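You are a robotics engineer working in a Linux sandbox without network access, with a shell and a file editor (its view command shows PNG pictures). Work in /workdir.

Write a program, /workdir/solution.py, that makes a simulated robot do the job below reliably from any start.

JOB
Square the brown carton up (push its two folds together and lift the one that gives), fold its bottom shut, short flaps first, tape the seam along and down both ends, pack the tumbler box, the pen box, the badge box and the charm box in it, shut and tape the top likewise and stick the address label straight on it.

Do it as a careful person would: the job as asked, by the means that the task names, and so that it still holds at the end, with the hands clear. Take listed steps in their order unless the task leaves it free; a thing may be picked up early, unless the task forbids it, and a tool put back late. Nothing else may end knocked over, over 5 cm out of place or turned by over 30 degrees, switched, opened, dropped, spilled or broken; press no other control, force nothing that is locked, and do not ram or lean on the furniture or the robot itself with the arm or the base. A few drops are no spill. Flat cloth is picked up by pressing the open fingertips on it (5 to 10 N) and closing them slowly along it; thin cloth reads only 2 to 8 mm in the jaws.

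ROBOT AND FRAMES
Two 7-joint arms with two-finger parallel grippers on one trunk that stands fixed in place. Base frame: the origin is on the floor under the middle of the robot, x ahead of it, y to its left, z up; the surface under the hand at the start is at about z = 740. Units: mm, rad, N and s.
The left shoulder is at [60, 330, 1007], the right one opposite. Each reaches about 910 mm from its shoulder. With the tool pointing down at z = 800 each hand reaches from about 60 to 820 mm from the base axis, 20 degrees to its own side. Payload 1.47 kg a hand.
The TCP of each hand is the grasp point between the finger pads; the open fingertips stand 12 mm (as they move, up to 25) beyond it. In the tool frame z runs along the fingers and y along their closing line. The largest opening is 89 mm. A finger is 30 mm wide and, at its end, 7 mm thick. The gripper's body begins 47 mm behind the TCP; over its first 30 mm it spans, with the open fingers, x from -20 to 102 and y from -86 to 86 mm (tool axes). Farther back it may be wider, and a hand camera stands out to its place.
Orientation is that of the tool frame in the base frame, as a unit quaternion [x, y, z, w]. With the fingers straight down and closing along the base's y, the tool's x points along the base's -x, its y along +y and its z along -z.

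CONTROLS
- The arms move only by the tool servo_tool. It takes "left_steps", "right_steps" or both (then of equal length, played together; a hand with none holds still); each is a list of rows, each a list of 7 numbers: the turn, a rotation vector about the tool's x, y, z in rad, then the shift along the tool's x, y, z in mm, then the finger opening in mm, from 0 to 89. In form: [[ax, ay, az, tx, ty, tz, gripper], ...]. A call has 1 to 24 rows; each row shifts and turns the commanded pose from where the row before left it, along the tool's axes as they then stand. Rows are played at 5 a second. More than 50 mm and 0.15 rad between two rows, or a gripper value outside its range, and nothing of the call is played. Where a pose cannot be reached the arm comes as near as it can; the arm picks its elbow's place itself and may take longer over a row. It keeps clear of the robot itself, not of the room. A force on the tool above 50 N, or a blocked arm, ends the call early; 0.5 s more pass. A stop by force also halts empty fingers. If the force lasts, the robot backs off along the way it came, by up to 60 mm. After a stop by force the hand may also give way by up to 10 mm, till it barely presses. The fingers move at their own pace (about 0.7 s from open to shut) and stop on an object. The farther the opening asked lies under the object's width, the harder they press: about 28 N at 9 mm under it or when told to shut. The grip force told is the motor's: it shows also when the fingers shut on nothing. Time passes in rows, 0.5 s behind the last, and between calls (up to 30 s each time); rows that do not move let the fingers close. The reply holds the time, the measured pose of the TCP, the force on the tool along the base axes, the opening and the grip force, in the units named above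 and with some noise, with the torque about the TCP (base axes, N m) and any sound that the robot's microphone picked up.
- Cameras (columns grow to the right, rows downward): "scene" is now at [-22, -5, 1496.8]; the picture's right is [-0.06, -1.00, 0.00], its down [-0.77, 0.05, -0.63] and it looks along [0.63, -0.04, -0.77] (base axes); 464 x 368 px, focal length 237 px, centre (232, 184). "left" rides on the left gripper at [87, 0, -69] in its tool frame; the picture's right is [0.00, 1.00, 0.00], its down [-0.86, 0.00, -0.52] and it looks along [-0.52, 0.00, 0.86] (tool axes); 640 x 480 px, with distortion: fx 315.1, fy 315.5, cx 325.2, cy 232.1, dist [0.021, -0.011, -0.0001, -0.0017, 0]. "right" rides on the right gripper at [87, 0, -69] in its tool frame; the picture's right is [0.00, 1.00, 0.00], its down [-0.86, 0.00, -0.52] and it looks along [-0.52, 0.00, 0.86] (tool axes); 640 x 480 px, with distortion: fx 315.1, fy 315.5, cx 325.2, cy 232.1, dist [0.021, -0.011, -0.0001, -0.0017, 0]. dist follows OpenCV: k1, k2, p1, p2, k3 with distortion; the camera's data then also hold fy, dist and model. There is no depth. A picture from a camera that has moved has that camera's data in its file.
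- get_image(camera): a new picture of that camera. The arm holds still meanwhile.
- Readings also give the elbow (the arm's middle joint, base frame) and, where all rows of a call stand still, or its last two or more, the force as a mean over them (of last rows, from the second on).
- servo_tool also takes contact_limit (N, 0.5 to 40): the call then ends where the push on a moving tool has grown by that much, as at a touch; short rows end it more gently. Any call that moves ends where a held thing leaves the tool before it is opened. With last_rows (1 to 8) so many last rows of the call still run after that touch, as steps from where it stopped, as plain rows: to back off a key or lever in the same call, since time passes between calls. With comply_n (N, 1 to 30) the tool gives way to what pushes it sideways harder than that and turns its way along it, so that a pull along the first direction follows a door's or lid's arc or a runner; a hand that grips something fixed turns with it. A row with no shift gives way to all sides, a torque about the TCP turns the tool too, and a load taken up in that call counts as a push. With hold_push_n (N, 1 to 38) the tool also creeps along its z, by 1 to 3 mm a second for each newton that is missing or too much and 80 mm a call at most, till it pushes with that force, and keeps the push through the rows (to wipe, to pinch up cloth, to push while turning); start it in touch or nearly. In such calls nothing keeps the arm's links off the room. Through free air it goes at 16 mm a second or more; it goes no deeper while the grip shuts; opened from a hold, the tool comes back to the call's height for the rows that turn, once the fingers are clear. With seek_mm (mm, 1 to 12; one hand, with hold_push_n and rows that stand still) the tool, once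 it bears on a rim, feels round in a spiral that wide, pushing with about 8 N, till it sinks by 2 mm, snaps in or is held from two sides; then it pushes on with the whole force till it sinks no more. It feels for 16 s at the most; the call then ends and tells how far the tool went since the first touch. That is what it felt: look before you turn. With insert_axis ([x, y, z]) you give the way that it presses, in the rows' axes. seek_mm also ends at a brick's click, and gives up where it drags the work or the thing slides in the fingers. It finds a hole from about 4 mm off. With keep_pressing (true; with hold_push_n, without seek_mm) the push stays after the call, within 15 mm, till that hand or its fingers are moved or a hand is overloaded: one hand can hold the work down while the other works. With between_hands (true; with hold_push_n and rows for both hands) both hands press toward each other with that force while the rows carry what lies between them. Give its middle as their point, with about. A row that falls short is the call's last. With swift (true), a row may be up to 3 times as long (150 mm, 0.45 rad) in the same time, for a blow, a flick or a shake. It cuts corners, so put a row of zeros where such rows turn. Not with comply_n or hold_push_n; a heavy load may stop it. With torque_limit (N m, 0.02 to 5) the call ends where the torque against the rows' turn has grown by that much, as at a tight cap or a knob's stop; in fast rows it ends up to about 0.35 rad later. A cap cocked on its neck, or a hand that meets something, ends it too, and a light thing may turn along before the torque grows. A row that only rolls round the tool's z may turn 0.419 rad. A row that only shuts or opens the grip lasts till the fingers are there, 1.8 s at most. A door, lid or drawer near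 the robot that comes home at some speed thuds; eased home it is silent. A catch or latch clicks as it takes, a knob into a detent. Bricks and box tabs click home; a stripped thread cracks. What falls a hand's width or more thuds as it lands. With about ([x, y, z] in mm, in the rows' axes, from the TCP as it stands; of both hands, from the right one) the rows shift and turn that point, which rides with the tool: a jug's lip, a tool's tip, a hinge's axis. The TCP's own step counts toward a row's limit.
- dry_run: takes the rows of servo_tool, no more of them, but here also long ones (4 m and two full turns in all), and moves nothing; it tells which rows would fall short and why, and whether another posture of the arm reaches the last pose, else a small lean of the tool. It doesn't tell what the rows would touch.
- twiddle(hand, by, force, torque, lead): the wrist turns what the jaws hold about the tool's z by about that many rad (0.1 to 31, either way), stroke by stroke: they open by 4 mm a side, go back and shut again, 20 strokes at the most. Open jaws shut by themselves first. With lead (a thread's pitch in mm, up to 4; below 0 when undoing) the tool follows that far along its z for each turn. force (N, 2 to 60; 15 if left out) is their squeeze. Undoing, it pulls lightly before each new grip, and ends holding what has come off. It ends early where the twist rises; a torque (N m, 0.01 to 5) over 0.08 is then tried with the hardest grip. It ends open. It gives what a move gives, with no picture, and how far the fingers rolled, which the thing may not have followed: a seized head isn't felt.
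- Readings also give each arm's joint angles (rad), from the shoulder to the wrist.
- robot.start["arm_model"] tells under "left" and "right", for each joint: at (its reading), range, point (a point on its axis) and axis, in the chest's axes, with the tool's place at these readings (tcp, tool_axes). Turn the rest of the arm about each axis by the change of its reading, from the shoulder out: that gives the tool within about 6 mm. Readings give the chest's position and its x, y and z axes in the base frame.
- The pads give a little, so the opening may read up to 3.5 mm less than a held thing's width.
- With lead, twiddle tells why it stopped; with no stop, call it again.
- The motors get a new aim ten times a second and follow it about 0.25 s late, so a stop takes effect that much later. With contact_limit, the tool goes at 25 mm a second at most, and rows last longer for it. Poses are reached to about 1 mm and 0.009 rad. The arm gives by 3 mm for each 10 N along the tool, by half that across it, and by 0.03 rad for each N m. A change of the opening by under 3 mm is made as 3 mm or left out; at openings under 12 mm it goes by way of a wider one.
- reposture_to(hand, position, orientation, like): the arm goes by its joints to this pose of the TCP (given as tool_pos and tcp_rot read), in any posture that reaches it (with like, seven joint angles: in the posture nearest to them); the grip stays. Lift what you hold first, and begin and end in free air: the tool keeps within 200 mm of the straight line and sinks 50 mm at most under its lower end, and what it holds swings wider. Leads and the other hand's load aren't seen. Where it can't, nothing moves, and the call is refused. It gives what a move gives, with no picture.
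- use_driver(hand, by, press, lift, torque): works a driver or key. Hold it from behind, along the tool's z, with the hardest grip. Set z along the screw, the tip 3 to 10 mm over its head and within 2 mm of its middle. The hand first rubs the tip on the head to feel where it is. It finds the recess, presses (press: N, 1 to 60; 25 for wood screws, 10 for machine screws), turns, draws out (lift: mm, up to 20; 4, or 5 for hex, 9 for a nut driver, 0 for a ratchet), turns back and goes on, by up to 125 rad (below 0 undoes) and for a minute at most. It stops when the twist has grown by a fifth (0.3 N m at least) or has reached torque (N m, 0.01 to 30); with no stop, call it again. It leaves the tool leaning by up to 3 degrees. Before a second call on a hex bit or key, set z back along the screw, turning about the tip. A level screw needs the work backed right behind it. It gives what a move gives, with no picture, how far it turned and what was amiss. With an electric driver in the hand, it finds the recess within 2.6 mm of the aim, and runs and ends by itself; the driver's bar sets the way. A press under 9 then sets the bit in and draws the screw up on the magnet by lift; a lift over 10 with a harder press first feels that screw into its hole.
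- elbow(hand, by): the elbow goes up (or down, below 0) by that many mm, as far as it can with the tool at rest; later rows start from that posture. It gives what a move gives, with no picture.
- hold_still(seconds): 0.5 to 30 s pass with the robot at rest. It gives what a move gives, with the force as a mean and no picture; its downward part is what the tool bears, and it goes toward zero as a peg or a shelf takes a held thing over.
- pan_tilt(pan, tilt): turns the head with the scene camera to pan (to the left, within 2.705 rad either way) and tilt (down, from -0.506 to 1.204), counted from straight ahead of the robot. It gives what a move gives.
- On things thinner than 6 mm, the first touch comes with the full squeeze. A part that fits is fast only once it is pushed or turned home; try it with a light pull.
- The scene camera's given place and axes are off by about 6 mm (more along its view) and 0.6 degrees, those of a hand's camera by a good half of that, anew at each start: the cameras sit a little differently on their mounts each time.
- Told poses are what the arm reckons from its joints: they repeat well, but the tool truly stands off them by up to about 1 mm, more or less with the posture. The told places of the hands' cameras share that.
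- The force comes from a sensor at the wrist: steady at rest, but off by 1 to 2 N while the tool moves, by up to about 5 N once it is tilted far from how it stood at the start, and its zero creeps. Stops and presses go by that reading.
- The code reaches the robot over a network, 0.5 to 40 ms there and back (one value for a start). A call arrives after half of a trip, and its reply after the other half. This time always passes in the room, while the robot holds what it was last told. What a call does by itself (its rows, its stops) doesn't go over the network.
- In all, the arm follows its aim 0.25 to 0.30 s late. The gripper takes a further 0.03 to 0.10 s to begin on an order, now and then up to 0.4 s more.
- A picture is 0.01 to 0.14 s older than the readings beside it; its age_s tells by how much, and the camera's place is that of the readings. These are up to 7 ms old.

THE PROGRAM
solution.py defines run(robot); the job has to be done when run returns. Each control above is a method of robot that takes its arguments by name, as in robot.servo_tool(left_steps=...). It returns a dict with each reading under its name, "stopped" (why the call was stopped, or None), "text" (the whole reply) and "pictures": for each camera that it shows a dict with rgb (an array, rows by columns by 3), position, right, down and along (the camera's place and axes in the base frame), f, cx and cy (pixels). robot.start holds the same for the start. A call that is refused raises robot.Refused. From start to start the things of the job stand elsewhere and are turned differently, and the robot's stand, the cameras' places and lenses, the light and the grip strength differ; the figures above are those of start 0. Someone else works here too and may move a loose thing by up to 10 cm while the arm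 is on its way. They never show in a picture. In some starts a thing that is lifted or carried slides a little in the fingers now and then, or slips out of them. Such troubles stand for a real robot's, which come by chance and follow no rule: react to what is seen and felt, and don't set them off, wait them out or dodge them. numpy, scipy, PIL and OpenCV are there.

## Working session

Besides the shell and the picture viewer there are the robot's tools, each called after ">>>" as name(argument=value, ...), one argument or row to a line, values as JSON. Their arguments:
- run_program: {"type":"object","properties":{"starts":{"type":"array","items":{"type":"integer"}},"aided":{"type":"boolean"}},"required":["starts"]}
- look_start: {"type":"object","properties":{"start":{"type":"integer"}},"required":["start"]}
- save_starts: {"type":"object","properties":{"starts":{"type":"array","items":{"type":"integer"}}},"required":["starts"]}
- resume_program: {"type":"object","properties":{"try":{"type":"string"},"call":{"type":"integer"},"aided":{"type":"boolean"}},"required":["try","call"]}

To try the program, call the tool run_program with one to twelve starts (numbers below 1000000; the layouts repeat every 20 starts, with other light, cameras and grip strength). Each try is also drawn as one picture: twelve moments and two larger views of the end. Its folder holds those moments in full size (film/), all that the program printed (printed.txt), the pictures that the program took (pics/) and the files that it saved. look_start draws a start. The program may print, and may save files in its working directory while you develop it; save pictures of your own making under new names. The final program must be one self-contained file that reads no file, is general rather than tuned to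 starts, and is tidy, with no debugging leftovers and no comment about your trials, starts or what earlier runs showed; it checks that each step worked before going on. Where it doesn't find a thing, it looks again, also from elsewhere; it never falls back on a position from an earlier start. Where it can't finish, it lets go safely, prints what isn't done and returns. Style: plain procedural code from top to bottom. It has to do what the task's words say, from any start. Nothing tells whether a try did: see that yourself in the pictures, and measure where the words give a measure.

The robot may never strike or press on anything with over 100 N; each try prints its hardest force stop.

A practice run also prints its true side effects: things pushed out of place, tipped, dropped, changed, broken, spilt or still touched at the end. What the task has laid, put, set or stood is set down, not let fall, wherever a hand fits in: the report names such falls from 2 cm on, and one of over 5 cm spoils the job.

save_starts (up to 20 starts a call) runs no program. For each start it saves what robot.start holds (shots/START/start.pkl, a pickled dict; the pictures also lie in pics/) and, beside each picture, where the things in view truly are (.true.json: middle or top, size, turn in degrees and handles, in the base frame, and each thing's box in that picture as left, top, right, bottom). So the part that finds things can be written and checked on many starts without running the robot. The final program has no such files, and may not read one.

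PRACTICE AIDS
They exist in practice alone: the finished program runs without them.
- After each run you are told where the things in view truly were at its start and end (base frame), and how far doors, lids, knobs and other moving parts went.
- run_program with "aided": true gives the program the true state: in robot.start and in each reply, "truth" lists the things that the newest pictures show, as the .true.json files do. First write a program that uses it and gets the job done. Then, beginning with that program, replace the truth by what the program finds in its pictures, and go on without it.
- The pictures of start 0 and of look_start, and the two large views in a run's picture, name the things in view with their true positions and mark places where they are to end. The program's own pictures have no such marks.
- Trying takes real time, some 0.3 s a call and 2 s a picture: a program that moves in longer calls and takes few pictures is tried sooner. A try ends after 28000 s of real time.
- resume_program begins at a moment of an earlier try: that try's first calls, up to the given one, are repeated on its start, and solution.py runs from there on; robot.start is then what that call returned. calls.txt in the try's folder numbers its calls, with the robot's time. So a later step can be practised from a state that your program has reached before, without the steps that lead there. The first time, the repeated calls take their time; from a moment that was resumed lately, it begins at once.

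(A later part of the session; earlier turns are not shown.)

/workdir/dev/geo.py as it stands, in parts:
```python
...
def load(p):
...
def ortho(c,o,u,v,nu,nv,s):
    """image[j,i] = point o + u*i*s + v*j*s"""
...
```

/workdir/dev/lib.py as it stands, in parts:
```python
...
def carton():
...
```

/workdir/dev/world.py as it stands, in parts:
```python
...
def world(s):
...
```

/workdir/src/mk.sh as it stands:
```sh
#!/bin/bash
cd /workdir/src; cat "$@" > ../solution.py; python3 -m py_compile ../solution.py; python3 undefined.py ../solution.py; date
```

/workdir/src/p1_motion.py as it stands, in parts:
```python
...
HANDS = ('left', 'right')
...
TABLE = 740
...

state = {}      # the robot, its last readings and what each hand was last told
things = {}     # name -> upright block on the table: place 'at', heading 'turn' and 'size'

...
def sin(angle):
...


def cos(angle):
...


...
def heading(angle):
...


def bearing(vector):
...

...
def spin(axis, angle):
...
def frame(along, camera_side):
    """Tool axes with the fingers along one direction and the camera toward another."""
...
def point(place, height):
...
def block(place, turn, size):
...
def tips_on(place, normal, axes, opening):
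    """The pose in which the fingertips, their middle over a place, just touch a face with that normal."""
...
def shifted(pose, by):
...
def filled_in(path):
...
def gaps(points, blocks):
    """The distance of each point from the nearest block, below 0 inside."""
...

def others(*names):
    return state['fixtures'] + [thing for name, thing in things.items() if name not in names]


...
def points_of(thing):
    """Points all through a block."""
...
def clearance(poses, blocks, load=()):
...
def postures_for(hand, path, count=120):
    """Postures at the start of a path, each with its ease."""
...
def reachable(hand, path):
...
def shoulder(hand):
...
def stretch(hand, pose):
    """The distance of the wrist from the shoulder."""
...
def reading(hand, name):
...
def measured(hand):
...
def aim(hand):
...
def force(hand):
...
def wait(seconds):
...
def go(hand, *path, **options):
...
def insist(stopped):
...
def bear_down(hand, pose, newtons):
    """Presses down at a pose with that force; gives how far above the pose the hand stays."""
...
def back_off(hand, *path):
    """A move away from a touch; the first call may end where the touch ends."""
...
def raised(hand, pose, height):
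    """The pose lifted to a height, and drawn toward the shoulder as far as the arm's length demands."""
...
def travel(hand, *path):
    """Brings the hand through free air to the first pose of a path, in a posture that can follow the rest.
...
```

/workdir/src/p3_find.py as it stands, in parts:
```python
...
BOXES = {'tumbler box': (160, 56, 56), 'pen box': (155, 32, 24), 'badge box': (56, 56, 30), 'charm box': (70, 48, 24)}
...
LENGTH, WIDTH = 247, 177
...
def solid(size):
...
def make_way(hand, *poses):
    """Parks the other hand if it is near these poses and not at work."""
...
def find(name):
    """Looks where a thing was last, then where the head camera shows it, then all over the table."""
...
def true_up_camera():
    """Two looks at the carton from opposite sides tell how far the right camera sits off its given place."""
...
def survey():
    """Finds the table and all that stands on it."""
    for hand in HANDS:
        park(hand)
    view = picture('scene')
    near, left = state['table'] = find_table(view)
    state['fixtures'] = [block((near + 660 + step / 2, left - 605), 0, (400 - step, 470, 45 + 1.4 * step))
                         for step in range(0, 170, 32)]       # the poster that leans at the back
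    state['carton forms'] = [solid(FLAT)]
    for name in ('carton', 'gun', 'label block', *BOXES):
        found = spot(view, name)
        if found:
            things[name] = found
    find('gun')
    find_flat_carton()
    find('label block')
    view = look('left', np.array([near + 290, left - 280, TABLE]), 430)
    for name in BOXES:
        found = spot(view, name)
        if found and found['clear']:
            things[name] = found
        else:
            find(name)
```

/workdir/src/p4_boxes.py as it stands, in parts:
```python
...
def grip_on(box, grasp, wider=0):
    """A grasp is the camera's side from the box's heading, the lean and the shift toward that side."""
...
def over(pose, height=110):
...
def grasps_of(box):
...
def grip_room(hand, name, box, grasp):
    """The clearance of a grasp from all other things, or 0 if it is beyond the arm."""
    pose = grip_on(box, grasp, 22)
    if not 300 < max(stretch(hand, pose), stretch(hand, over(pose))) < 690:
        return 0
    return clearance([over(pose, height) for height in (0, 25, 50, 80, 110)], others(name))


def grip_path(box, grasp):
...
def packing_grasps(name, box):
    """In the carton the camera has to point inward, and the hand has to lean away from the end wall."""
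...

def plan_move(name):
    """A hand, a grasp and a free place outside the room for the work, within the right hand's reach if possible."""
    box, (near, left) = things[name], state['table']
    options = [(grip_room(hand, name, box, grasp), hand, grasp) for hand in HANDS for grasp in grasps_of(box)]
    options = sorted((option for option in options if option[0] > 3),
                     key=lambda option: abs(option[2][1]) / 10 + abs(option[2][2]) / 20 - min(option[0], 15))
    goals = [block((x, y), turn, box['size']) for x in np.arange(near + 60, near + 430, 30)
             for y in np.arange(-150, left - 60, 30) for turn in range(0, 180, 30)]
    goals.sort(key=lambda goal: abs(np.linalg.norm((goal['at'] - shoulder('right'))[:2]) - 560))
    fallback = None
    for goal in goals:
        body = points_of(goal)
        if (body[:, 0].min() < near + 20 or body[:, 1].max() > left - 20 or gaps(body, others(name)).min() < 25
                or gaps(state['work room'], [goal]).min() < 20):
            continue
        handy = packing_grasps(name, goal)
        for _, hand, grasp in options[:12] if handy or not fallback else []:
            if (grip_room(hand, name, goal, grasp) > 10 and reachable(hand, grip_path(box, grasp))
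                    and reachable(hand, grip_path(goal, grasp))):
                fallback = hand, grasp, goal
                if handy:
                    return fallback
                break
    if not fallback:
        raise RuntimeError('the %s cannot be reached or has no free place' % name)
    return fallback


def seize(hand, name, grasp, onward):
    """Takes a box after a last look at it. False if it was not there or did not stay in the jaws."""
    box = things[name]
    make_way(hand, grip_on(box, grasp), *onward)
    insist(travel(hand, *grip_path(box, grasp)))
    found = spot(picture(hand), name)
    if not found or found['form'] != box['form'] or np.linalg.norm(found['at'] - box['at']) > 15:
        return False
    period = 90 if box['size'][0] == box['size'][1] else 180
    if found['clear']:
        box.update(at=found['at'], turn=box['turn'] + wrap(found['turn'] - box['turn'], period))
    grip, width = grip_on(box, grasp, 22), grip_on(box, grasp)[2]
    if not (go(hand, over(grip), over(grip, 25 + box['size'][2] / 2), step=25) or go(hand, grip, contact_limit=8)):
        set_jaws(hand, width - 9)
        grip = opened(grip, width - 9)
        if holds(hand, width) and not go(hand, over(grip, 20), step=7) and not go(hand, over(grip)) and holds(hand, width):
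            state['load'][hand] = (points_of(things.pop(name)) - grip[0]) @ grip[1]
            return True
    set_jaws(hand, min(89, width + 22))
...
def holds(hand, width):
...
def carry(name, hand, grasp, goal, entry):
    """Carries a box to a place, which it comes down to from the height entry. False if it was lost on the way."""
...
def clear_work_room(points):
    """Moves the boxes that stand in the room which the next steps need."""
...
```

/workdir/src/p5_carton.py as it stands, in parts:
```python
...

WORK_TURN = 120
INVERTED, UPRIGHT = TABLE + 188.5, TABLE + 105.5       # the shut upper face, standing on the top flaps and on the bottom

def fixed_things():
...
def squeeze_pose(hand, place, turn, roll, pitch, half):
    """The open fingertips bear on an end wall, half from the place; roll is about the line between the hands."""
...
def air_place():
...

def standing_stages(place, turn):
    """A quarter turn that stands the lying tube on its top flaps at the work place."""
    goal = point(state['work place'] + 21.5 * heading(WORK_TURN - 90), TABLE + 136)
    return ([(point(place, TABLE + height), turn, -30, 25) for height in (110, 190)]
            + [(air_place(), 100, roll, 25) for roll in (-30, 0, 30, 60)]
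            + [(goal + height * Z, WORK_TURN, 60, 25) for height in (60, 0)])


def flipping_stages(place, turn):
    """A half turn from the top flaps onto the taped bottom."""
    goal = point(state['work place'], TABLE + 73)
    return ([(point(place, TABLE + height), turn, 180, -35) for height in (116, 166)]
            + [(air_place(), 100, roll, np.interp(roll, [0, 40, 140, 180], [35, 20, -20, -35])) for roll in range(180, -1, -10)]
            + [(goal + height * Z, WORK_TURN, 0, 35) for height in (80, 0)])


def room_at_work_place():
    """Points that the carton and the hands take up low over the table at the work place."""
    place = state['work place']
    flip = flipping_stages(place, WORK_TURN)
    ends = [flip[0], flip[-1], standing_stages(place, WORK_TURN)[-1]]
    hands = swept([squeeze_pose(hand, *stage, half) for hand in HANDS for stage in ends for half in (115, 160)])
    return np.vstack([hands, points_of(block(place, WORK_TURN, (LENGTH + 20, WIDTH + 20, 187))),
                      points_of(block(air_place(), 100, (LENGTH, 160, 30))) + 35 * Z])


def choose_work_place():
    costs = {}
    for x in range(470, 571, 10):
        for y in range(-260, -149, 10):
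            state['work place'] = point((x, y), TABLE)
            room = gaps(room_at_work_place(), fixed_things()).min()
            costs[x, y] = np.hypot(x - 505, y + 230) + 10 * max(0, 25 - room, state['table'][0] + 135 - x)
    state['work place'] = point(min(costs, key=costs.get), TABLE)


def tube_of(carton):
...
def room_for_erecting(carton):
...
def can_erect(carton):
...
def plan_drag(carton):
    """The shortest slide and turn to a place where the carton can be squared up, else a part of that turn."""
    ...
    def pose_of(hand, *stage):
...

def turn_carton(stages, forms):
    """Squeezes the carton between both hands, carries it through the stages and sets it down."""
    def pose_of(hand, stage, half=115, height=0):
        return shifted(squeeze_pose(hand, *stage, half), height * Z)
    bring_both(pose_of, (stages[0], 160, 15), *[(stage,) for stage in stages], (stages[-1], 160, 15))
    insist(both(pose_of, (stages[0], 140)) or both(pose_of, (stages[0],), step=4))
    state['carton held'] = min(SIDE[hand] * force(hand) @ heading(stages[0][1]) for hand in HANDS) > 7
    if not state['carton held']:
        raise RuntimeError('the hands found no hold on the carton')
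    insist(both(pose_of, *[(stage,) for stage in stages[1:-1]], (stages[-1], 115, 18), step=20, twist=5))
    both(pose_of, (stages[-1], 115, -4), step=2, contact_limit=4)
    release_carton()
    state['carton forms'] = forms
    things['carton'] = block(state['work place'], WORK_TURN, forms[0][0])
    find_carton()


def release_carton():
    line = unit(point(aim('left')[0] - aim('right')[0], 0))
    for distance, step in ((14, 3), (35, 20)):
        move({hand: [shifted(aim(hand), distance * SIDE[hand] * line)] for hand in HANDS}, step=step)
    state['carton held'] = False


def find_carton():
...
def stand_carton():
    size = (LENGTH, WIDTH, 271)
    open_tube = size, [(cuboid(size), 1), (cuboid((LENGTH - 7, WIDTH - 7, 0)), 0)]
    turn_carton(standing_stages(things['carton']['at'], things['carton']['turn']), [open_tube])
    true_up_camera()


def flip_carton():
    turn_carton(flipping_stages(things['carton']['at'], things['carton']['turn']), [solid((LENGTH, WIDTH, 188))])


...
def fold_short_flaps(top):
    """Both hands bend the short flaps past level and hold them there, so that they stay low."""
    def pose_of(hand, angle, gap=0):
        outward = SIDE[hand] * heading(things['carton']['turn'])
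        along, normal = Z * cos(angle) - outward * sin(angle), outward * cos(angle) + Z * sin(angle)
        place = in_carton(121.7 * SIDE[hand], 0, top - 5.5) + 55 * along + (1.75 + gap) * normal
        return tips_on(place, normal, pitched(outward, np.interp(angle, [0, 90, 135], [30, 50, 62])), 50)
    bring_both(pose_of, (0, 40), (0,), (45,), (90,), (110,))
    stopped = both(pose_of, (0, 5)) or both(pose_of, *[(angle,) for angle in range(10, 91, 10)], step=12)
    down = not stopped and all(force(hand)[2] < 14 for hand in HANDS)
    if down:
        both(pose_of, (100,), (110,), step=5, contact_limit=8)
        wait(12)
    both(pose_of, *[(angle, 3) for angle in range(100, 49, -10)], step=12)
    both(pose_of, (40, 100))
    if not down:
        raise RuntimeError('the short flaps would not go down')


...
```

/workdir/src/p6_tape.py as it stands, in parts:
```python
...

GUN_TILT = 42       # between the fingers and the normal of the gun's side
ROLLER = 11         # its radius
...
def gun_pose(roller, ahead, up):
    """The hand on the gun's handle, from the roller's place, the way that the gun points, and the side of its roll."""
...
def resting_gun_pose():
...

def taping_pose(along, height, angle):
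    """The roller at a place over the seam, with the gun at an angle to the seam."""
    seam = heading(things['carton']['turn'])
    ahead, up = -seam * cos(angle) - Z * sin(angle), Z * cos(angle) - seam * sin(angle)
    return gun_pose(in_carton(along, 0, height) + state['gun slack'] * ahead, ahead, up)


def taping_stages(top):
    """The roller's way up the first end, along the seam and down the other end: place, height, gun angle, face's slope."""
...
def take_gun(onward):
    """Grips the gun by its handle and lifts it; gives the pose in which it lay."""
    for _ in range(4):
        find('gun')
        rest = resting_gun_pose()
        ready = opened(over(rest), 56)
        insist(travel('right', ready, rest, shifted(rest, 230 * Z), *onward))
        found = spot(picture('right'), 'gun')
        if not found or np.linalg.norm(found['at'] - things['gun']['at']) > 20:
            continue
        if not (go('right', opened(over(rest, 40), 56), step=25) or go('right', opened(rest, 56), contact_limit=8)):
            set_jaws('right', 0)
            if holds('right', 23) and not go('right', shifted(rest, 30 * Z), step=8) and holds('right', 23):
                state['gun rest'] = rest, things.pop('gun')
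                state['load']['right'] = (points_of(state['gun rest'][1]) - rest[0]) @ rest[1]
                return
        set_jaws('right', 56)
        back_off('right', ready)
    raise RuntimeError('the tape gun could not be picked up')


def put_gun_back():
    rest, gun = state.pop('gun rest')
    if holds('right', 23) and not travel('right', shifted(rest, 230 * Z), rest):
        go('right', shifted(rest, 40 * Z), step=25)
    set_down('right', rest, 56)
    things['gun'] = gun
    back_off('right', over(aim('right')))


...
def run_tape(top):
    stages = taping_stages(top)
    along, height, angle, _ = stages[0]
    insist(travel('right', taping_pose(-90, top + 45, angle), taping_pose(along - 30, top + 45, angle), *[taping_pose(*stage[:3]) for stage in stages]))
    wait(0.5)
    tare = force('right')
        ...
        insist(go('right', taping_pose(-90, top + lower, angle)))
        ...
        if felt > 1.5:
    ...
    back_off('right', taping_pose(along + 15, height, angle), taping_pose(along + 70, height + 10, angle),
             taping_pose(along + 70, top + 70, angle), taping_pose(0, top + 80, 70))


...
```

```bash
cd /workdir/src; wc -l p*.py | tr '\n' ' '; cd ../dev; cat > w2.py <<'E'
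exec(open('world.py').read())
def best(hand, path): return max(postures_for(hand, path, 80)[1], default=-9)
def stages(place, turn, r0, p0, p1, wp):
    goal = point(wp, TABLE + 136); air = point(np.array(wp) + [-35, 10], 955)
    return ([(point(place, TABLE + height), turn, r0, p0) for height in (110, 190)] + [(air, 100, r0 + 90 * k, p0 + k * (p1 - p0)) for k in (0, .33, .67, 1)] + [(goal + height * Z, WORK_TURN, r0 + 90, p1) for height in (60, 0)])
for r0 in map(int, sys.argv[1:]):
  for p0, p1 in ((25, 25), (30, 35), (40, 40)):
    out = []
    for s, wp in ((0, (505, -230)), (1, (505, -200)), (2, (480, -240)), (5, (490, -190)), (6, (540, -220)), (13, (490, -230)), (14, (545, -210)), (18, (540, -230))):
        world(s); c = things['carton']; st = stages(tube_of(c), c['turn'], r0, p0, p1, wp)
        out.append('/'.join('%.2f' % max(-1, best(h, [squeeze_pose(h, *x, 115) for x in st])) for h in HANDS))
    print(r0, p0, p1, *out, flush=True)
E
export OMP_NUM_THREADS=1; python3 w2.py -45 -60 > ../tmp/o1 2>&1 & python3 w2.py -75 -90 > ../tmp/o2 2>&1; wait; cat ../tmp/o1 ../tmp/o2
python3 - <<'E'
import cv2,numpy as np
from geo import *
ims=[]
for s,(x,y,t) in {0: (474, -591, 10), 6: (605, -498, -12)}.items():
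    c=load(f'/workdir/runs/031_start{s}/gun.png'); u=np.array([np.cos(np.radians(t)),np.sin(np.radians(t)),0]); v=np.cross([0,0,1],u)
    im=ortho(c,np.array([x,y,780])-200*u+100*v,u,-v,800,400,0.5)[...,::-1].copy()
    for a in range(-150,151,50):
        for b in (-50,0,50): cv2.drawMarker(im,(400+2*a,200-2*b),(0,0,255),0,7)
    ims.append(im)
cv2.imwrite('../tmp/a.png',np.hstack(ims))
E
```

```text
  406 p1_motion.py   143 p2_vision.py   146 p3_find.py   201 p4_boxes.py   302 p5_carton.py   140 p6_tape.py    60 p7_label.py    38 p8_run.py  1436 total -45 25 25 0.49/-1.00 0.50/-1.00 0.50/-1.00 0.44/-0.16 0.40/-1.00 0.50/-1.00 0.50/-1.00 0.50/-1.00
-45 30 35 0.50/-1.00 0.50/-1.00 0.50/-1.00 0.48/-1.00 0.50/-1.00 0.50/-1.00 0.50/-1.00 0.50/-1.00
-45 40 40 0.50/-1.00 0.45/-1.00 0.50/-1.00 0.47/-1.00 0.50/-1.00 0.50/-1.00 0.50/-1.00 0.50/-1.00
-60 25 25 0.50/-0.93 0.50/-1.00 0.35/0.31 0.24/-1.00 0.28/-1.00 0.48/0.23 0.42/-1.00 0.36/-1.00
-60 30 35 0.50/-1.00 0.50/0.02 0.41/0.31 0.33/-1.00 0.35/-1.00 0.49/0.23 0.50/-1.00 0.50/-1.00
-60 40 40 0.50/-1.00 0.41/-0.08 0.35/0.35 0.43/-1.00 0.45/-1.00 0.40/0.28 0.50/-1.00 0.50/-1.00
-75 25 25 0.48/0.11 0.30/-1.00 0.24/0.11 0.14/-1.00 0.17/-1.00 0.31/0.11 0.12/-1.00 0.21/-1.00
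-75 30 35 0.38/0.15 0.32/-0.02 0.32/0.14 0.19/-1.00 0.22/-1.00 0.33/0.09 0.37/-1.00 0.40/-1.00
-75 40 40 0.47/0.15 0.41/0.10 0.47/0.15 0.18/-1.00 0.39/-0.43 0.44/0.09 0.38/-0.95 0.43/-0.87
-90 25 25 0.17/-1.00 0.11/-1.00 0.13/-1.00 0.06/-1.00 -0.21/-0.03 0.15/-1.00 -0.10/-1.00 0.07/-1.00
-90 30 35 0.15/-1.00 0.10/-1.00 0.25/-1.00 0.07/-1.00 0.07/-0.02 0.15/-1.00 0.07/-1.00 0.12/-1.00
-90 40 40 0.32/-0.06 0.14/-1.00 0.27/-1.00 0.01/-1.00 0.15/0.01 0.19/-1.00 0.11/-1.00 0.16/-1.00
```

View /workdir/tmp/a.png

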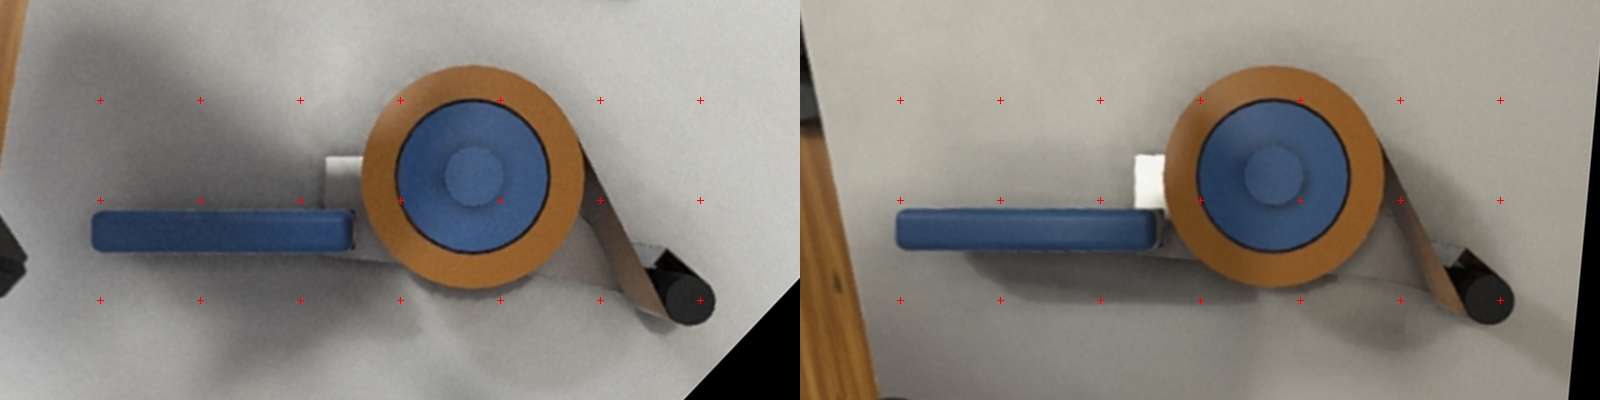

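```bash
cd /workdir/src; python3 - <<'E'
s=open('p1_motion.py').read()
s=s.replace('''def others(*names):
    return state['fixtures'] + [thing for name, thing in things.items() if name not in names]
''','''def parts_of(name, thing):
    if name != 'gun':
        return [thing]
    return [block(thing['at'] + spin(Z, thing['turn']) @ middle, thing['turn'], size) for middle, size in
            (([-88, -16, 0], (135, 24, 48)), ([35, 10, 0], (100, 100, 60)), ([110, -35, 0], (100, 50, 60)))]


def others(*names):
    return state['fixtures'] + [part for name, thing in things.items() if name not in names for part in parts_of(name, thing)]
''')
open('p1_motion.py','w').write(s)
s=open('p5_carton.py').read()
a=s.index('def standing_stages'); b=s.index('def flipping_stages')
s=s[:a]+'''def standing_stages(place, turn):
    """A quarter turn that stands the lying tube on its top flaps; it is gripped 21.5 mm off its middle."""
    goal = point(state['work place'] + 21.5 * heading(STAND_TURN - 90) - 20 * X, TABLE + 136)
    return ([(point(place, TABLE + height), turn, -35, 25) for height in (110, 190)]
            + [(air_place(), STAND_TURN, roll, 25) for roll in (-35, -5, 25, 55)]
            + [(goal + height * Z, STAND_TURN, 55, 25) for height in (60, 0)])


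def swivelling_stages(place, turn):
    """Turns the standing carton to the heading in which both arms can work on it."""
    return [(point(at, TABLE + height), toward, 0, 35) for at, height, toward in (
        (place, 136, turn), (place, 166, turn), (state['work place'], 166, WORK_TURN), (state['work place'], 136, WORK_TURN))]


'''+s[b:]
s=s.replace("WORK_TURN = 120\n","STAND_TURN, WORK_TURN = 92, 120\n")
s=s.replace('''                      points_of(block(air_place(), 100''','''                      points_of(block(place - 20 * X, STAND_TURN, (LENGTH + 20, WIDTH + 20, 187))),
                      points_of(block(air_place(), 100''')
s=s.replace("def turn_carton(stages, forms):","def turn_carton(stages, form):")
s=s.replace('''    state['carton forms'] = forms
    things['carton'] = block(state['work place'], WORK_TURN, forms[0][0])
    find_carton()
''','''    state['carton forms'] = [form]
    things['carton'] = block(*stages[-1][:2], form[0])
''')
s=s.replace('''    turn_carton(standing_stages(things['carton']['at'], things['carton']['turn']), [open_tube])
    true_up_camera()
''','''    turn_carton(standing_stages(things['carton']['at'], things['carton']['turn']), open_tube)
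    turn_carton(swivelling_stages(state['work place'] - 20 * X, STAND_TURN), open_tube)
    find_carton()
    true_up_camera()
''')
s=s.replace('''things['carton']['turn']), [solid((LENGTH, WIDTH, 188))])
''','''things['carton']['turn']), solid((LENGTH, WIDTH, 188)))
    find_carton()
''')
s=s.replace("(stages[0], 160, 15)","(stages[0], 150, 15)").replace("(stages[-1], 160, 15)","(stages[-1], 150, 15)").replace("in (115, 160)","in (115, 150)")
s=s.replace("((14, 3), (35, 20))","((14, 3), (22, 20))")
s=s.replace("[0, 90, 135], [30, 50, 62]","[0, 90, 135], [38, 50, 62]").replace("bring_both(pose_of, (0, 40)","bring_both(pose_of, (0, 25)")
open('p5_carton.py','w').write(s)
s=open('p6_tape.py').read()
s=s.replace("GUN_TILT = 42 ","GUN_TILT = 30 ").replace("shifted(rest, 230 * Z)","raised('right', rest, 1000)")
s=s.replace("state['load']['right'] = (points_of(state['gun rest'][1]) - rest[0]) @ rest[1]","state['load']['right'] = (np.vstack([*map(points_of, parts_of('gun', state['gun rest'][1]))]) - rest[0]) @ rest[1]")
open('p6_tape.py','w').write(s)
E
cd ../dev; cat > w1.py <<'E'
exec(open('world.py').read())
def best(hand, path): return '%.2f' % max(-1, max(postures_for(hand, path, 100)[1], default=-9))
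def sq(st): return '/'.join(best(h, [squeeze_pose(h, *st[0], 150)] + [squeeze_pose(h, *x, 115) for x in st] + [squeeze_pose(h, *st[-1], 150)]) for h in HANDS)
for s in map(int, sys.argv[1:]):
    world(s); t0 = time.time(); choose_work_place(); c = things['carton']; wp = state['work place']
    print(s, 'wp', wp[:2], 'room %.0f %.0f' % (gaps(room_at_work_place(), fixed_things()).min(), gaps(room_for_erecting(c), fixed_things()).min()), can_erect(c),
      'stand', sq(standing_stages(tube_of(c), c['turn'])), 'swiv', sq(swivelling_stages(wp - 20 * X, STAND_TURN)), 'flip', sq(flipping_stages(wp, 120)), end=' ')
    things['carton'] = block(wp, 120, (247, 177, 188)); state['gun slack'] = 0; rest = resting_gun_pose()
    print('gun', *[best('right', [over(rest), rest, raised('right', rest, 1000), taping_pose(-160, top + 45, 84)] + [taping_pose(*x[:3]) for x in taping_stages(top)]) for top in (INVERTED, UPRIGHT)], end=' ')
    def bring_both(pose_of, *st): print('/'.join(best(h, [pose_of(h, *x) for x in st]) for h in HANDS), end=' '); raise KeyError
    for top in (INVERTED, UPRIGHT):
        try: fold_short_flaps(top)
        except KeyError: pass
    print(flush=True)
E
export OMP_NUM_THREADS=1; python3 w1.py 0 1 2 3 4 5 6 7 8 9 > ../tmp/o1 2>&1 & python3 w1.py 10 11 12 13 14 15 16 17 18 19 > ../tmp/o2 2>&1; wait; cat ../tmp/o1 ../tmp/o2
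```

```text
0 wp [ 500. -230.] room 41 5 True stand 0.20/0.50 swiv 0.50/0.50 flip 0.50/0.50 gun 0.47 0.50 0.50/0.50 0.50/0.50 
1 wp [ 500. -200.] room 28 -28 False stand 0.33/-1.00 swiv 0.50/0.50 flip 0.50/0.50 gun 0.50 0.50 0.50/0.50 0.50/0.50 
2 wp [ 480. -230.] room 21 14 True stand 0.11/0.50 swiv 0.50/0.50 flip 0.50/0.50 gun 0.43 0.45 0.50/0.50 0.50/0.50 
3 wp [ 500. -230.] room 65 -85 False stand -1.00/-1.00 swiv 0.50/0.50 flip 0.50/0.50 gun 0.49 0.50 0.50/0.50 0.50/0.50 
4 wp [ 500. -230.] room 64 17 True stand 0.50/0.50 swiv 0.50/0.50 flip 0.50/0.50 gun 0.47 0.50 0.50/0.50 0.50/0.50 
5 wp [ 480. -180.] room 21 19 False stand 0.50/0.05 swiv 0.50/0.50 flip 0.50/0.50 gun 0.46 0.50 0.50/0.50 0.50/0.50 
6 wp [ 530. -170.] room 29 39 True stand 0.47/0.50 swiv 0.50/0.50 flip 0.50/0.50 gun 0.28 0.50 0.50/0.50 0.50/0.50 
7 wp [ 500. -230.] room 41 19 True stand 0.35/0.50 swiv 0.50/0.50 flip 0.50/0.50 gun 0.47 0.50 0.50/0.50 0.50/0.50 
8 wp [ 510. -210.] room 24 18 True stand 0.50/0.50 swiv 0.50/0.50 flip 0.50/0.50 gun 0.50 0.47 0.50/0.50 0.50/0.50 
9 wp [ 490. -230.] room 27 22 True stand 0.50/0.44 swiv 0.50/0.50 flip 0.50/0.50 gun 0.47 0.48 0.50/0.50 0.50/0.50 
10 wp [ 500. -230.] room 21 28 True stand 0.50/0.50 swiv 0.50/0.50 flip 0.50/0.50 gun 0.48 0.50 0.50/0.50 0.50/0.50 
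11 wp [ 480. -240.] room 24 18 False stand 0.17/0.50 swiv 0.50/0.50 flip 0.50/0.50 gun 0.41 0.44 0.50/0.50 0.50/0.50 
12 wp [ 500. -230.] room 40 48 True stand 0.50/0.50 swiv 0.50/0.50 flip 0.50/0.50 gun 0.48 0.50 0.50/0.50 0.50/0.50 
13 wp [ 500. -230.] room 48 45 True stand 0.37/0.50 swiv 0.50/0.50 flip 0.50/0.50 gun 0.48 0.50 0.50/0.50 0.50/0.50 
14 wp [ 540. -230.] room 25 -1 False stand 0.50/-1.00 swiv 0.50/0.39 flip 0.50/0.40 gun 0.50 0.49 0.50/-1.00 0.50/0.50 
15 wp [ 500. -230.] room 26 -1 False stand 0.43/0.50 swiv 0.50/0.50 flip 0.50/0.50 gun 0.39 0.39 0.50/0.50 0.50/0.50 
16 wp [ 500. -230.] room 44 14 True stand 0.50/0.50 swiv 0.50/0.50 flip 0.50/0.50 gun 0.47 0.50 0.50/0.50 0.50/0.50 
17 wp [ 500. -230.] room 69 23 True stand 0.46/0.46 swiv 0.50/0.50 flip 0.50/0.50 gun 0.45 0.43 0.50/0.50 0.50/0.50 
18 wp [ 530. -230.] room 21 -1 False stand 0.50/-1.00 swiv 0.50/0.50 flip 0.50/0.50 gun 0.50 0.50 0.50/-1.00 0.50/0.50 
19 wp [ 530. -230.] room 49 22 True stand 0.50/0.50 swiv 0.50/0.50 flip 0.50/0.50 gun -0.02 -0.15 0.50/-1.00 0.50/0.50 
```

```bash
cd /workdir/src; python3 - <<'E'
s=open('p5_carton.py').read()
s=s.replace("turn, -35, 25)","turn, -40, 25)").replace("(-35, -5, 25, 55)","(-40, -10, 20, 50)").replace("STAND_TURN, 55, 25","STAND_TURN, 50, 25")
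s=s.replace("[0, 90, 135], [38, 50, 62]","[0, 90, 135], [42, 50, 62]")
s=s.replace('''            costs[x, y] = np.hypot(x - 505, y + 230) + 10 * max(0, 25 - room, state['table'][0] + 135 - x)
''','''            too_far = stretch('right', squeeze_pose('right', point((x, y), INVERTED + 50), WORK_TURN, 0, 42, 150)) - 690
            costs[x, y] = np.hypot(x - 505, y + 230) + 10 * max(0, 25 - room, too_far, state['table'][0] + 125 - x)
''')
open('p5_carton.py','w').write(s)
E
cd ../dev; cat > w3.py <<'E'
exec(open('world.py').read())
def fmt(b): return '(%.0f,%.0f,%.0f)' % (*b['at'][:2], b['turn'])
def move_aside(name):
    hand, grasp, goal = plan_move(name); print('[%s %s %s->%s]' % (name[:3], hand[0], grasp, fmt(goal)), end=' '); things[name] = dict(goal, form=0)
for s in map(int, sys.argv[1:]):
    world(s); t0 = time.time(); choose_work_place(); c = things['carton']; wp = state['work place']; print(s, wp[:2], end=' ')
    try:
        if not can_erect(c):
            pts = room_for_erecting(c); g = gaps(pts, fixed_things()); print('min %.0f at' % g.min(), pts[g.argmin()].round(), end=' ')
            way, paths = plan_drag(c); print('DRAG', fmt(c), fmt(way[-1]), [paths[h][0][0][:2].round().tolist() for h in HANDS], end=' ')
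            clear_work_room(np.vstack([room_at_work_place(), room_for_erecting(way[-1]), *map(points_of, way)])); c = things['carton'] = way[-1]
        clear_work_room(np.vstack([room_at_work_place(), room_for_erecting(c), points_of(c)]))
        things['carton'] = block(wp, 120, (247, 177, 188)); state['work room'] = points_of(dict(things['carton'], size=things['carton']['size'] + 20)); print('|', end=' ')
        for name in BOXES:
            for _ in range(4):
                box = things[name]
                if next((g for g in packing_grasps(name, box) if reachable('right', grip_path(box, g))), None): things.pop(name); break
                move_aside(name)
            else: print('FAIL', name)
    except RuntimeError as e: print('ERR', e, end=' ')
    print('%.0fs' % (time.time() - t0), flush=True)
E
export OMP_NUM_THREADS=1; python3 w3.py 0 1 2 3 4 5 6 7 8 9 > ../tmp/o1 2>&1 & python3 w3.py 10 11 12 13 14 15 16 17 18 19 > ../tmp/o2 2>&1; wait; cat ../tmp/o1 ../tmp/o2
```

```text
0 [ 500. -230.] [bad r (90, -30, 0)->(304,180,60)] | [tum l (180, -15, 0)->(634,-90,90)] 2s
1 [ 500. -200.] min -28 at [ 656. -498.  763.] DRAG (564,-275,116) (534,-220,110) [[576.0, -59.0], [534.0, -483.0]] [pen l (0, 15, -55)->(464,60,0)] | ERR the tumbler box cannot be reached or has no free place 16s
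2 [ 480. -230.] | [tum l (0, 15, -55)->(290,180,60)] [pen l (180, -30, -55)->(290,180,60)] [cha r (0, 0, 0)->(290,180,0)] 2s
3 [ 500. -230.] min -79 at [1060. -433.  922.] DRAG (605,-352,171) (502,-340,101) [[437.0, -208.0], [756.0, -485.0]] | [tum l (0, 0, 0)->(412,120,90)] [pen l (0, 0, -55)->(442,90,60)] [cha r (180, 0, 0)->(472,60,0)] 10s
4 [ 500. -230.] | [tum l (0, 0, 0)->(396,120,90)] [pen r (0, -15, -55)->(396,120,90)] [bad l (180, 0, 0)->(396,120,0)] 2s
5 [ 480. -180.] min 19 at [519. 108. 814.] DRAG (415,-151,62) (350,-140,80) [[395.0, 67.0], [417.0, -361.0]] | [tum l (0, 0, 0)->(470,60,0)] ERR the badge box cannot be reached or has no free place 16s
6 [ 520. -230.] [pen l (0, -15, 0)->(452,210,90)] | [tum l (180, -42, -55)->(482,30,60)] [cha l (0, -42, 0)->(512,0,0)] 2s
7 [ 500. -230.] | [tum l (0, 0, 0)->(424,240,90)] 2s
8 [ 510. -210.] [pen l (0, 0, 0)->(412,150,0)] | [tum l (0, 0, 0)->(472,60,0)] 2s
9 [ 500. -230.] | [tum l (0, 0, 30)->(364,210,0)] ERR the charm box cannot be reached or has no free place 6s
10 [ 500. -230.] [pen l (0, 0, -30)->(468,60,0)] | [tum l (0, 15, -55)->(618,-60,120)] 2s
11 [ 480. -230.] | [tum l (0, 0, 0)->(380,120,90)] [bad l (0, -30, 0)->(470,60,0)] 2s
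12 [ 500. -230.] | [tum l (0, 0, 0)->(346,150,60)] [cha l (90, -30, 0)->(346,150,0)] 2s
13 [ 500. -230.] [tum l (0, 0, 0)->(360,150,150)] [pen r (0, 0, 0)->(510,0,150)] | 2s
14 [ 530. -190.] min -1 at [ 685. -502.  799.] DRAG (641,-260,104) (614,-220,100) [[695.0, -54.0], [567.0, -459.0]] [pen l (0, 0, 0)->(614,60,0)] | [tum l (0, 0, 0)->(524,150,0)] [cha l (0, -42, 0)->(464,60,0)] 11s
15 [ 500. -230.] min -1 at [ 440. -461.  799.] DRAG (440,-195,90) (422,-180,90) [[542.0, -9.0], [320.0, -374.0]] [pen r (0, -15, 0)->(622,-90,90)] | [tum l (0, 0, 0)->(472,60,0)] 4s
16 [ 500. -230.] [bad l (0, 0, 0)->(524,0,0)] | [tum l (0, 15, 0)->(464,150,0)] [cha r (90, 15, 0)->(464,60,0)] 2s
17 [ 500. -230.] | ERR the charm box cannot be reached or has no free place 5s
18 [ 520. -230.] min -1 at [ 711. -420.  799.] DRAG (633,-187,112) (610,-160,100) [[658.0, 26.0], [588.0, -394.0]] [pen l (0, 15, 0)->(670,180,90)] | [tum l (0, 0, 0)->(490,30,60)] [pen l (0, 0, 30)->(490,30,60)] [bad l (0, -15, 0)->(490,30,0)] 14s
19 [ 520. -220.] | [tum l (0, -30, 55)->(478,30,60)] [pen l (180, 0, -55)->(508,0,0)] [cha l (90, 0, 0)->(508,0,30)] 2s
```

```bash
cd /workdir/src; sed -i 's/21.5 mm off/29.5 mm off/; s/21.5 \* heading(STAND/29.5 * heading(STAND/; s/for height in (110, 190)\]/for height in (118, 190)]/' p5_carton.py; cd ../dev; cat > w4.py <<'E'
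exec(open('world.py').read())
for s, name in ((1, 'tumbler box'), (5, 'badge box'), (9, 'charm box'), (17, 'charm box')):
    world(s); box = things[name]
    for n in BOXES:
        if n == name: break
        things.pop(n)
    things['carton'] = block((500, -220), 120, (247, 177, 188))
    o = sorted([(round(grip_room(h, name, box, g)), h, g) for h in HANDS for g in grasps_of(box)], reverse=True)
    print(s, state['table'], things['label block']['at'], [(r, h, g, reachable(h, grip_path(box, g))) for r, h, g in o[:4]])
    o = sorted([(round(clearance([grip_on(box, g, 22)], others(name))), g, round(stretch('left', grip_on(box, g, 22))), round(stretch('right', grip_on(box, g, 22)))) for g in grasps_of(box)], reverse=True); print('   ', o[:9])
E
python3 w4.py
```

```text
1 (np.float64(344.0), np.float64(380.0)) [731.  95. 740.] [(0, 'right', (180, 15, 55), False), (0, 'right', (180, 15, 30), False), (0, 'right', (180, 15, 0), False), (0, 'right', (180, 15, -30), False)]
    [(37, (180, -42, -55), 922, 1092), (36, (180, -30, -55), 877, 1050), (25, (180, -15, -55), 815, 991), (25, (180, -42, -30), 898, 1069), (25, (0, 15, 55), 815, 991), (15, (180, -30, -30), 853, 1027), (11, (180, 0, -55), 750, 928), (11, (0, 0, 55), 750, 928), (0, (180, -15, -30), 792, 968)]
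5 (np.float64(200.0), np.float64(460.0)) [571. 189. 740.] [(0, 'right', (270, 15, 0), False), (0, 'right', (270, 0, 0), np.True_), (0, 'right', (180, 0, 0), np.True_), (0, 'right', (180, -15, 0), False)]
    [(1, (90, -15, 0), 683, 742), (-1, (90, 0, 0), 620, 683), (-2, (270, 0, 0), 620, 683), (-4, (270, -15, 0), 558, 627), (-4, (90, 15, 0), 558, 627), (-7, (270, -30, 0), 504, 578), (-9, (270, -42, 0), 469, 547), (-11, (180, -15, 0), 592, 725), (-14, (180, 15, 0), 654, 647)]
9 (np.float64(244.0), np.float64(312.0)) [643.  30. 740.] [(0, 'right', (270, 15, 0), False), (0, 'right', (270, 0, 0), False), (0, 'right', (270, -15, 0), False), (0, 'right', (270, -30, 0), False)]
    [(11, (0, 0, 0), 777, 803), (6, (180, -15, 0), 846, 856), (6, (0, 15, 0), 846, 856), (2, (180, -30, 0), 911, 908), (1, (270, -42, 0), 776, 932), (0, (0, -15, 0), 708, 752), (-3, (180, 0, 0), 777, 803), (-9, (270, -30, 0), 771, 897), (-11, (270, -15, 0), 771, 850)]
17 (np.float64(276.0), np.float64(328.0)) [700.  25. 740.] [(2, 'left', (270, 15, 0), np.True_), (2, 'left', (90, -15, 0), np.True_), (2, 'left', (90, -30, 0), np.True_), (2, 'left', (90, -42, 0), np.True_)]
    [(81, (0, -42, 0), 693, 968), (66, (180, 15, 0), 694, 889), (60, (0, -30, 0), 691, 934), (33, (180, 0, 0), 705, 845), (26, (0, -15, 0), 694, 889), (7, (270, -42, 0), 881, 993), (5, (180, -15, 0), 722, 804), (2, (270, 15, 0), 637, 792), (2, (90, -15, 0), 637, 792)]
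```

```bash
cd /workdir/src; python3 - <<'E'
s=open('p1_motion.py').read()
a=s.index('def parts_of'); b=s.index('def others')
s=s[:a]+'''def parts_of(name, thing):
    return [block(thing['at'] + spin(Z, thing['turn']) @ point(middle, 0), thing['turn'], size)
            for middle, size in PARTS.get(name, [((0, 0), thing['size'])])]


'''+s[b:]
s=s.replace('''
state = {} ''','''PARTS = {'gun': [((-88, -16), (135, 24, 48)), ((35, 10), (100, 100, 60)), ((110, -35), (100, 50, 60))],
         'label block': [((0, 0), (58, 96, 90)), ((0, 0), (117, 78, 92)), ((0, 0), (76, 116, 12))]}

state = {} ''')
open('p1_motion.py','w').write(s)
s=open('p3_find.py').read()
s=s.replace("left - 605), 0, (400 - step, 470,","left - 620), 0, (400 - step, 460,")
open('p3_find.py','w').write(s)
s=open('p4_boxes.py').read()
s=s.replace("< 690:\n        return 0","< 700:\n        return 0")
s=s.replace("option[0] > 3)","option[0] > 5)")
s=s.replace('''    for goal in goals:
        body = points_of(goal)
        if (body[:, 0].min() < near + 20 or body[:, 1].max() > left - 20 or gaps(body, others(name)).min() < 25
                or gaps(state['work room'], [goal]).min() < 20):
            continue
''','''    for goal in goals if options else []:
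        if not is_free(name, goal) or gaps(state['work room'], [goal]).min() < 20:
            continue
''')
s=s.replace('''    if not fallback:
        raise RuntimeError('the %s cannot be reached or has no free place' % name)
    return fallback
''','''    return fallback


def plan_slide(name):
    """A hand and the path of its fingertips, on top of a box that cannot be gripped, to a place where it can."""
    box = things[name]
    room = min(8, gaps(points_of(box), others(name)).min() - 1)
    for shift in [distance * heading(toward) for distance in (40, 80, 120, 160, 200) for toward in range(60, 301, 15)]:
        goal = dict(box, at=box['at'] + shift)
        if (not is_free(name, goal) or gaps(points_of(box) + np.linspace(0, shift, 9)[:, None], others(name)).min() < room
                or max(grip_room(hand, name, goal, grasp) for hand in HANDS for grasp in grasps_of(goal)) < 18):
            continue
        options = []
        for hand, lean, aside, camera in itertools.product(HANDS, (15, 30, 45), (0, -35, 35), (0, 90, -90)):
            outward = bearing(box['at'] - shoulder(hand)) + aside
            axes = frame(heading(outward) * sin(lean) - Z * cos(lean), heading(outward + camera))
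            first = tips_on(box['at'] + box['size'][2] * Z, Z, axes, 0)
            path = [shifted(first, 30 * Z), first, shifted(first, shift)]
            if max(stretch(hand, pose) for pose in path) < 700:
                options.append((clearance(filled_in(path), others(name)), hand, path))
        for room_for_hand, hand, path in sorted(options, key=lambda option: -min(option[0], 25))[:4]:
            if room_for_hand > 6 and reachable(hand, path):
                return hand, path
    raise RuntimeError('the %s cannot be reached or has no free place' % name)
''')
s=s.replace('''def plan_move(name):''','''def is_free(name, goal):
    body, (near, left) = points_of(goal), state['table']
    return body[:, 0].min() > near + 20 and body[:, 1].max() < left - 20 and gaps(body, others(name)).min() > 25


def plan_move(name):''')
s=s.replace('''    hand, grasp, goal = plan_move(name)
    carry(name, hand, grasp, goal, TABLE + 70)
    find(name)
''','''    plan = plan_move(name)
    if plan:
        carry(name, *plan, TABLE + 70)
    else:
        hand, (above, first, last) = plan_slide(name)
        make_way(hand, first, last)
        insist(travel(hand, above, first, last))
        bear_down(hand, first, 7)
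        go(hand, shifted(aim(hand), last[0] - first[0]), step=8)
        back_off(hand, shifted(aim(hand), 30 * Z))
        things[name]['at'] = things[name]['at'] + last[0] - first[0]
    find(name)
''')
open('p4_boxes.py','w').write(s)
s=open('p1_motion.py').read()
s=s.replace("import cv2\n","import itertools\n\nimport cv2\n")
open('p1_motion.py','w').write(s)
E
cd ../dev; sed -i 's/left - 605), 0, (400 - step, 470/left - 620), 0, (400 - step, 460/' world.py; python3 - <<'E'
s=open('w3.py').read()
s=s.replace("    hand, grasp, goal = plan_move(name); print","""    plan = plan_move(name)
    if not plan:
        hand, p = plan_slide(name); things[name]['at'] = things[name]['at'] + p[2][0] - p[1][0]; print('[SLIDE %s %s %s]' % (name[:3], hand[0], fmt(things[name])), end=' '); return
    hand, grasp, goal = plan; print""")
open('w3.py','w').write(s)
E
export OMP_NUM_THREADS=1; python3 w3.py 1 2 5 9 0 > ../tmp/o1 2>&1 & python3 w3.py 14 15 17 18 11 > ../tmp/o2 2>&1; wait; cat ../tmp/o1 ../tmp/o2
cat > w5.py <<'E'
exec(open('world.py').read())
world(19); choose_work_place(); things['carton'] = block(state['work place'], 120, (247, 177, 188)); state['gun slack'] = 0; rest = resting_gun_pose(); top = INVERTED
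P = [over(rest), rest, raised('right', rest, 1000), taping_pose(-160, top + 45, 84)] + [taping_pose(*x[:3]) for x in taping_stages(top)]
for a, b in ((0, 3), (2, 4), (3, 99), (0, 4), (2, 99)):
    q, sc = postures_for('right', P[a:b], 200); print(a, b, sc.max(), q[sc.argmax()])
E
python3 w5.py
```

```text
1 [ 500. -200.] min -28 at [ 656. -498.  763.] DRAG (564,-275,116) (534,-220,110) [[576.0, -59.0], [534.0, -483.0]] [pen l (0, 15, -55)->(464,60,0)] | [tum l (0, -15, 55)->(614,-30,90)] 18s
2 [ 480. -230.] | [tum l (0, -15, 0)->(290,180,60)] [pen l (180, -42, -55)->(290,180,60)] [cha r (0, 0, 0)->(290,180,0)] 2s
5 [ 480. -180.] min 31 at [519. 108. 814.] DRAG (415,-151,62) (370,-140,80) [[395.0, 67.0], [417.0, -361.0]] | [tum l (0, 0, 0)->(470,60,0)] [SLIDE bad l (584,43,91)] [cha l (180, 0, 0)->(350,150,0)] 8s
9 [ 500. -240.] | [SLIDE cha l (817,100,-15)] [cha l (0, -30, 0)->(394,120,30)] 2s
0 [ 500. -230.] [bad r (0, 0, 0)->(304,180,150)] | [tum l (180, -15, 0)->(634,-90,90)] 2s
14 [ 530. -190.] min -1 at [ 685. -502.  799.] DRAG (641,-260,104) (614,-220,100) [[695.0, -54.0], [567.0, -459.0]] [pen l (0, 0, 0)->(614,60,0)] | [tum l (0, 0, 0)->(524,150,0)] [cha l (0, -30, 0)->(464,60,0)] 12s
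15 [ 500. -230.] min -1 at [ 440. -461.  799.] DRAG (440,-195,90) (422,-180,90) [[542.0, -9.0], [320.0, -374.0]] [pen r (0, -15, 0)->(622,-90,90)] | [tum l (0, 0, 0)->(472,60,0)] 5s
17 [ 500. -230.] | [cha l (0, -15, 0)->(396,120,0)] 2s
18 [ 520. -230.] min -1 at [ 711. -420.  799.] DRAG (633,-187,112) (610,-160,100) [[658.0, 26.0], [588.0, -394.0]] [pen l (0, 15, 0)->(670,180,90)] | [tum l (0, 0, 0)->(490,30,60)] [pen l (0, 0, 30)->(490,30,60)] [bad l (0, -15, 0)->(490,30,0)] 14s
11 [ 470. -230.] | [tum l (0, 0, 0)->(380,120,90)] [bad l (0, -15, 0)->(470,60,0)] 2s
0 3 0.5 [-0.9  0.8  0.2  1.3  0.4  1.  -1.6]
2 4 0.016031986310547364 [ 1.9 -1.6 -1.   1.2 -1.5  1.7 -0.7]
3 99 0.5 [ 0.   0.1 -0.6  1.7 -2.  -1.  -1.6]
0 4 0.016024354702555144 [ 1.7 -1.7 -1.2  1.3 -1.5  1.5 -0.8]
2 99 0.016031986310547364 [ 1.9 -1.6 -1.   1.2 -1.5  1.7 -0.7]
```

```bash
cd /workdir/src; python3 - <<'E'
s=open('p6_tape.py').read()
s=s.replace('''def taping_pose(''','''def carrying_pose():
    """The gun still on its side, high up to the right of the carton."""
    return gun_pose(np.array([640, -600, 1020]), X, Y)


def taping_pose(''',1)
s=s.replace("ready, rest, raised('right', rest, 1000), *onward","ready, rest, raised('right', rest, 1000), carrying_pose(), *onward")
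s=s.replace('''    insist(travel('right', taping_pose(-90, top + 45, angle), ''','''    insist(go('right', raised('right', aim('right'), 1000), carrying_pose(), step=30))
    insist(travel('right', taping_pose(-160, top + 45, angle), taping_pose(-90, top + 45, angle), ''')
s=s.replace('''    if holds('right', 23) and not travel('right', shifted(rest, 230 * Z), rest):''','XXX')
s=s.replace('''    if holds('right', 23) and not travel('right', raised('right', rest, 1000), rest):
        go('right', shifted(rest, 40 * Z), step=25)
''','''    insist(travel('right', carrying_pose(), raised('right', rest, 1000), rest)
           or go('right', raised('right', rest, 1000), shifted(rest, 40 * Z), step=30))
''')
s=s.replace("taping_pose(0, top + 80, 70))","taping_pose(0, top + 80, 70), taping_pose(-160, top + 80, 84))")
open('p6_tape.py','w').write(s)
E
cat > d0_debug.py <<'E'


# ---------------------------------------------------------------- development only
import json, time, sys, traceback
np.set_printoptions(precision=1, suppress=True, linewidth=200)
LOG = open('log.txt', 'w')
TRUE = {}
def log(*a):
    print('%.0f' % state['readings'].get('clock', 0), *a, file=LOG, flush=True)
def save(camera, name):
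    c = state['robot'].get_image(camera=camera)['pictures'][camera]
    cv2.imwrite(name + '.png', c['rgb'][..., ::-1])
    json.dump({k: (v.tolist() if hasattr(v, 'tolist') else v) for k, v in c.items() if k != 'rgb'}, open(name + '.json', 'w'))
_move, _change_posture, _spot, _picture = move, change_posture, spot, picture
def caller():
    f = sys._getframe(2); names = []
    while f and len(names) < 2:
        if f.f_code.co_name not in ('go', 'move', '<lambda>', 'both', 'wrapped', '<listcomp>'): names.append(f.f_code.co_name)
        f = f.f_back
    return '<'.join(names)
def move(paths, *a, **k):
    r = _move(paths, *a, **k)
    log(caller(), *['%s %s F%s w%.0f' % (h[0], measured(h)[0].round().astype(int), force(h), reading(h, 'width')) for h in paths], state['sounds'][-1].strip()[:40], ('STOP ' + r[:110]) if r else '')
    if r and 'short' in r: log('   joints', [reading(h, 'joint angles').round(2).tolist() for h in paths], [p[-1][0] for p in paths.values()], state['readings']['text'].split('head pan')[-1][20:250].strip())
    return r
def change_posture(hand, path):
    q = reading(hand, 'joint angles'); r = _change_posture(hand, path); log('POSTURE', hand, q, reading(hand, 'joint angles'), r or ''); return r
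COUNT = [0]
def picture(camera):
    robot = state['robot']
    class Spy:
        def get_image(self, camera):
            r = robot.get_image(camera=camera); c = r['pictures'][camera]; COUNT[0] += 1; name = 'v%02d' % COUNT[0]
            cv2.imwrite(name + '.png', c['rgb'][..., ::-1])
            json.dump(dict({k: (v.tolist() if hasattr(v, 'tolist') else v) for k, v in c.items() if k != 'rgb'}, camera=camera, white=state['white'][camera].tolist()), open(name + '.json', 'w'))
            TRUE.clear(); TRUE.update({t['name'].replace('brown carton ', ''): t for t in r.get('truth', [])})
            return r
    state['robot'] = Spy()
    try: return _picture(camera)
    finally: state['robot'] = robot
def spot(view, name):
    f = _spot(view, name); t = TRUE.get({'gun': 'blue tape gun'}.get(name, name)); s = ''
    if t and 'centre' in t: s = 'true %s %s' % (t['centre'], t['yaw'])
    if name == 'carton' and 'left wall' in TRUE and 'right wall' in TRUE and 'brown carton' in TRUE:
        s = 'true %s %s ' % ((np.array(TRUE['left wall']['centre']) + TRUE['right wall']['centre']) / 2, TRUE['brown carton']['yaw'] + 180) + ' '.join('%s=%.0f' % (''.join(w[0] if w != 'back' else 'k' for w in n.split()), t['now']) for n, t in sorted(TRUE.items()) if 'now' in t)
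    log('SPOT v%02d' % COUNT[0], name, f and '%s %.1f form %d %s' % (f['at'][:2], f['turn'], f['form'], 'clear' if f['clear'] else 'UNCLEAR'), s)
    return f
def traced(f):
    def wrapped(*a, **k):
        log('==', f.__name__, *[x for x in a if isinstance(x, (str, int, float, tuple)) and len(str(x)) < 40])
        try: r = f(*a, **k)
        except Exception as e: log('RAISED', f.__name__, repr(e)[:200]); raise
        if isinstance(r, (bool, np.bool_, float)): log('   ->', f.__name__, r if isinstance(r, (bool, np.bool_)) else round(r, 1))
        if f.__name__ in KEEP: dump(f.__name__)
        return r
    return wrapped
KEEP = ('survey', 'choose_work_place', 'square_up', 'stand_carton', 'fold_flaps', 'tape_seam', 'flip_carton', 'pack_boxes', 'pack', 'stick_label')
def dump(name):
    wait(0.5)
    d = {k: v for k, v in state.items() if k not in ('robot', 'readings', 'sounds', 'work room', 'fixtures')}
    import pickle; pickle.dump((d, things, state['fixtures']), open('at%04.0f_%s.pkl' % (state['readings']['clock'], name), 'wb'))
for n in KEEP + ('plan_drag', 'raise_fold', 'turn_carton', 'true_up_camera', 'fold_short_flaps', 'fold_long_flaps', 'bridge_flaps', 'take_gun', 'run_tape', 'put_gun_back', 'hold_beside_seam', 'move_aside', 'carry', 'seize', 'set_down', 'bear_down', 'inside', 'push_to_near_wall', 'take_label', 'let_go'):
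    globals()[n] = traced(globals()[n])
E
./mk.sh p[1-8]_*.py d0_debug.py
```

```text
undefined Spy line 1532
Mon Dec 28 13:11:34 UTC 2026
```

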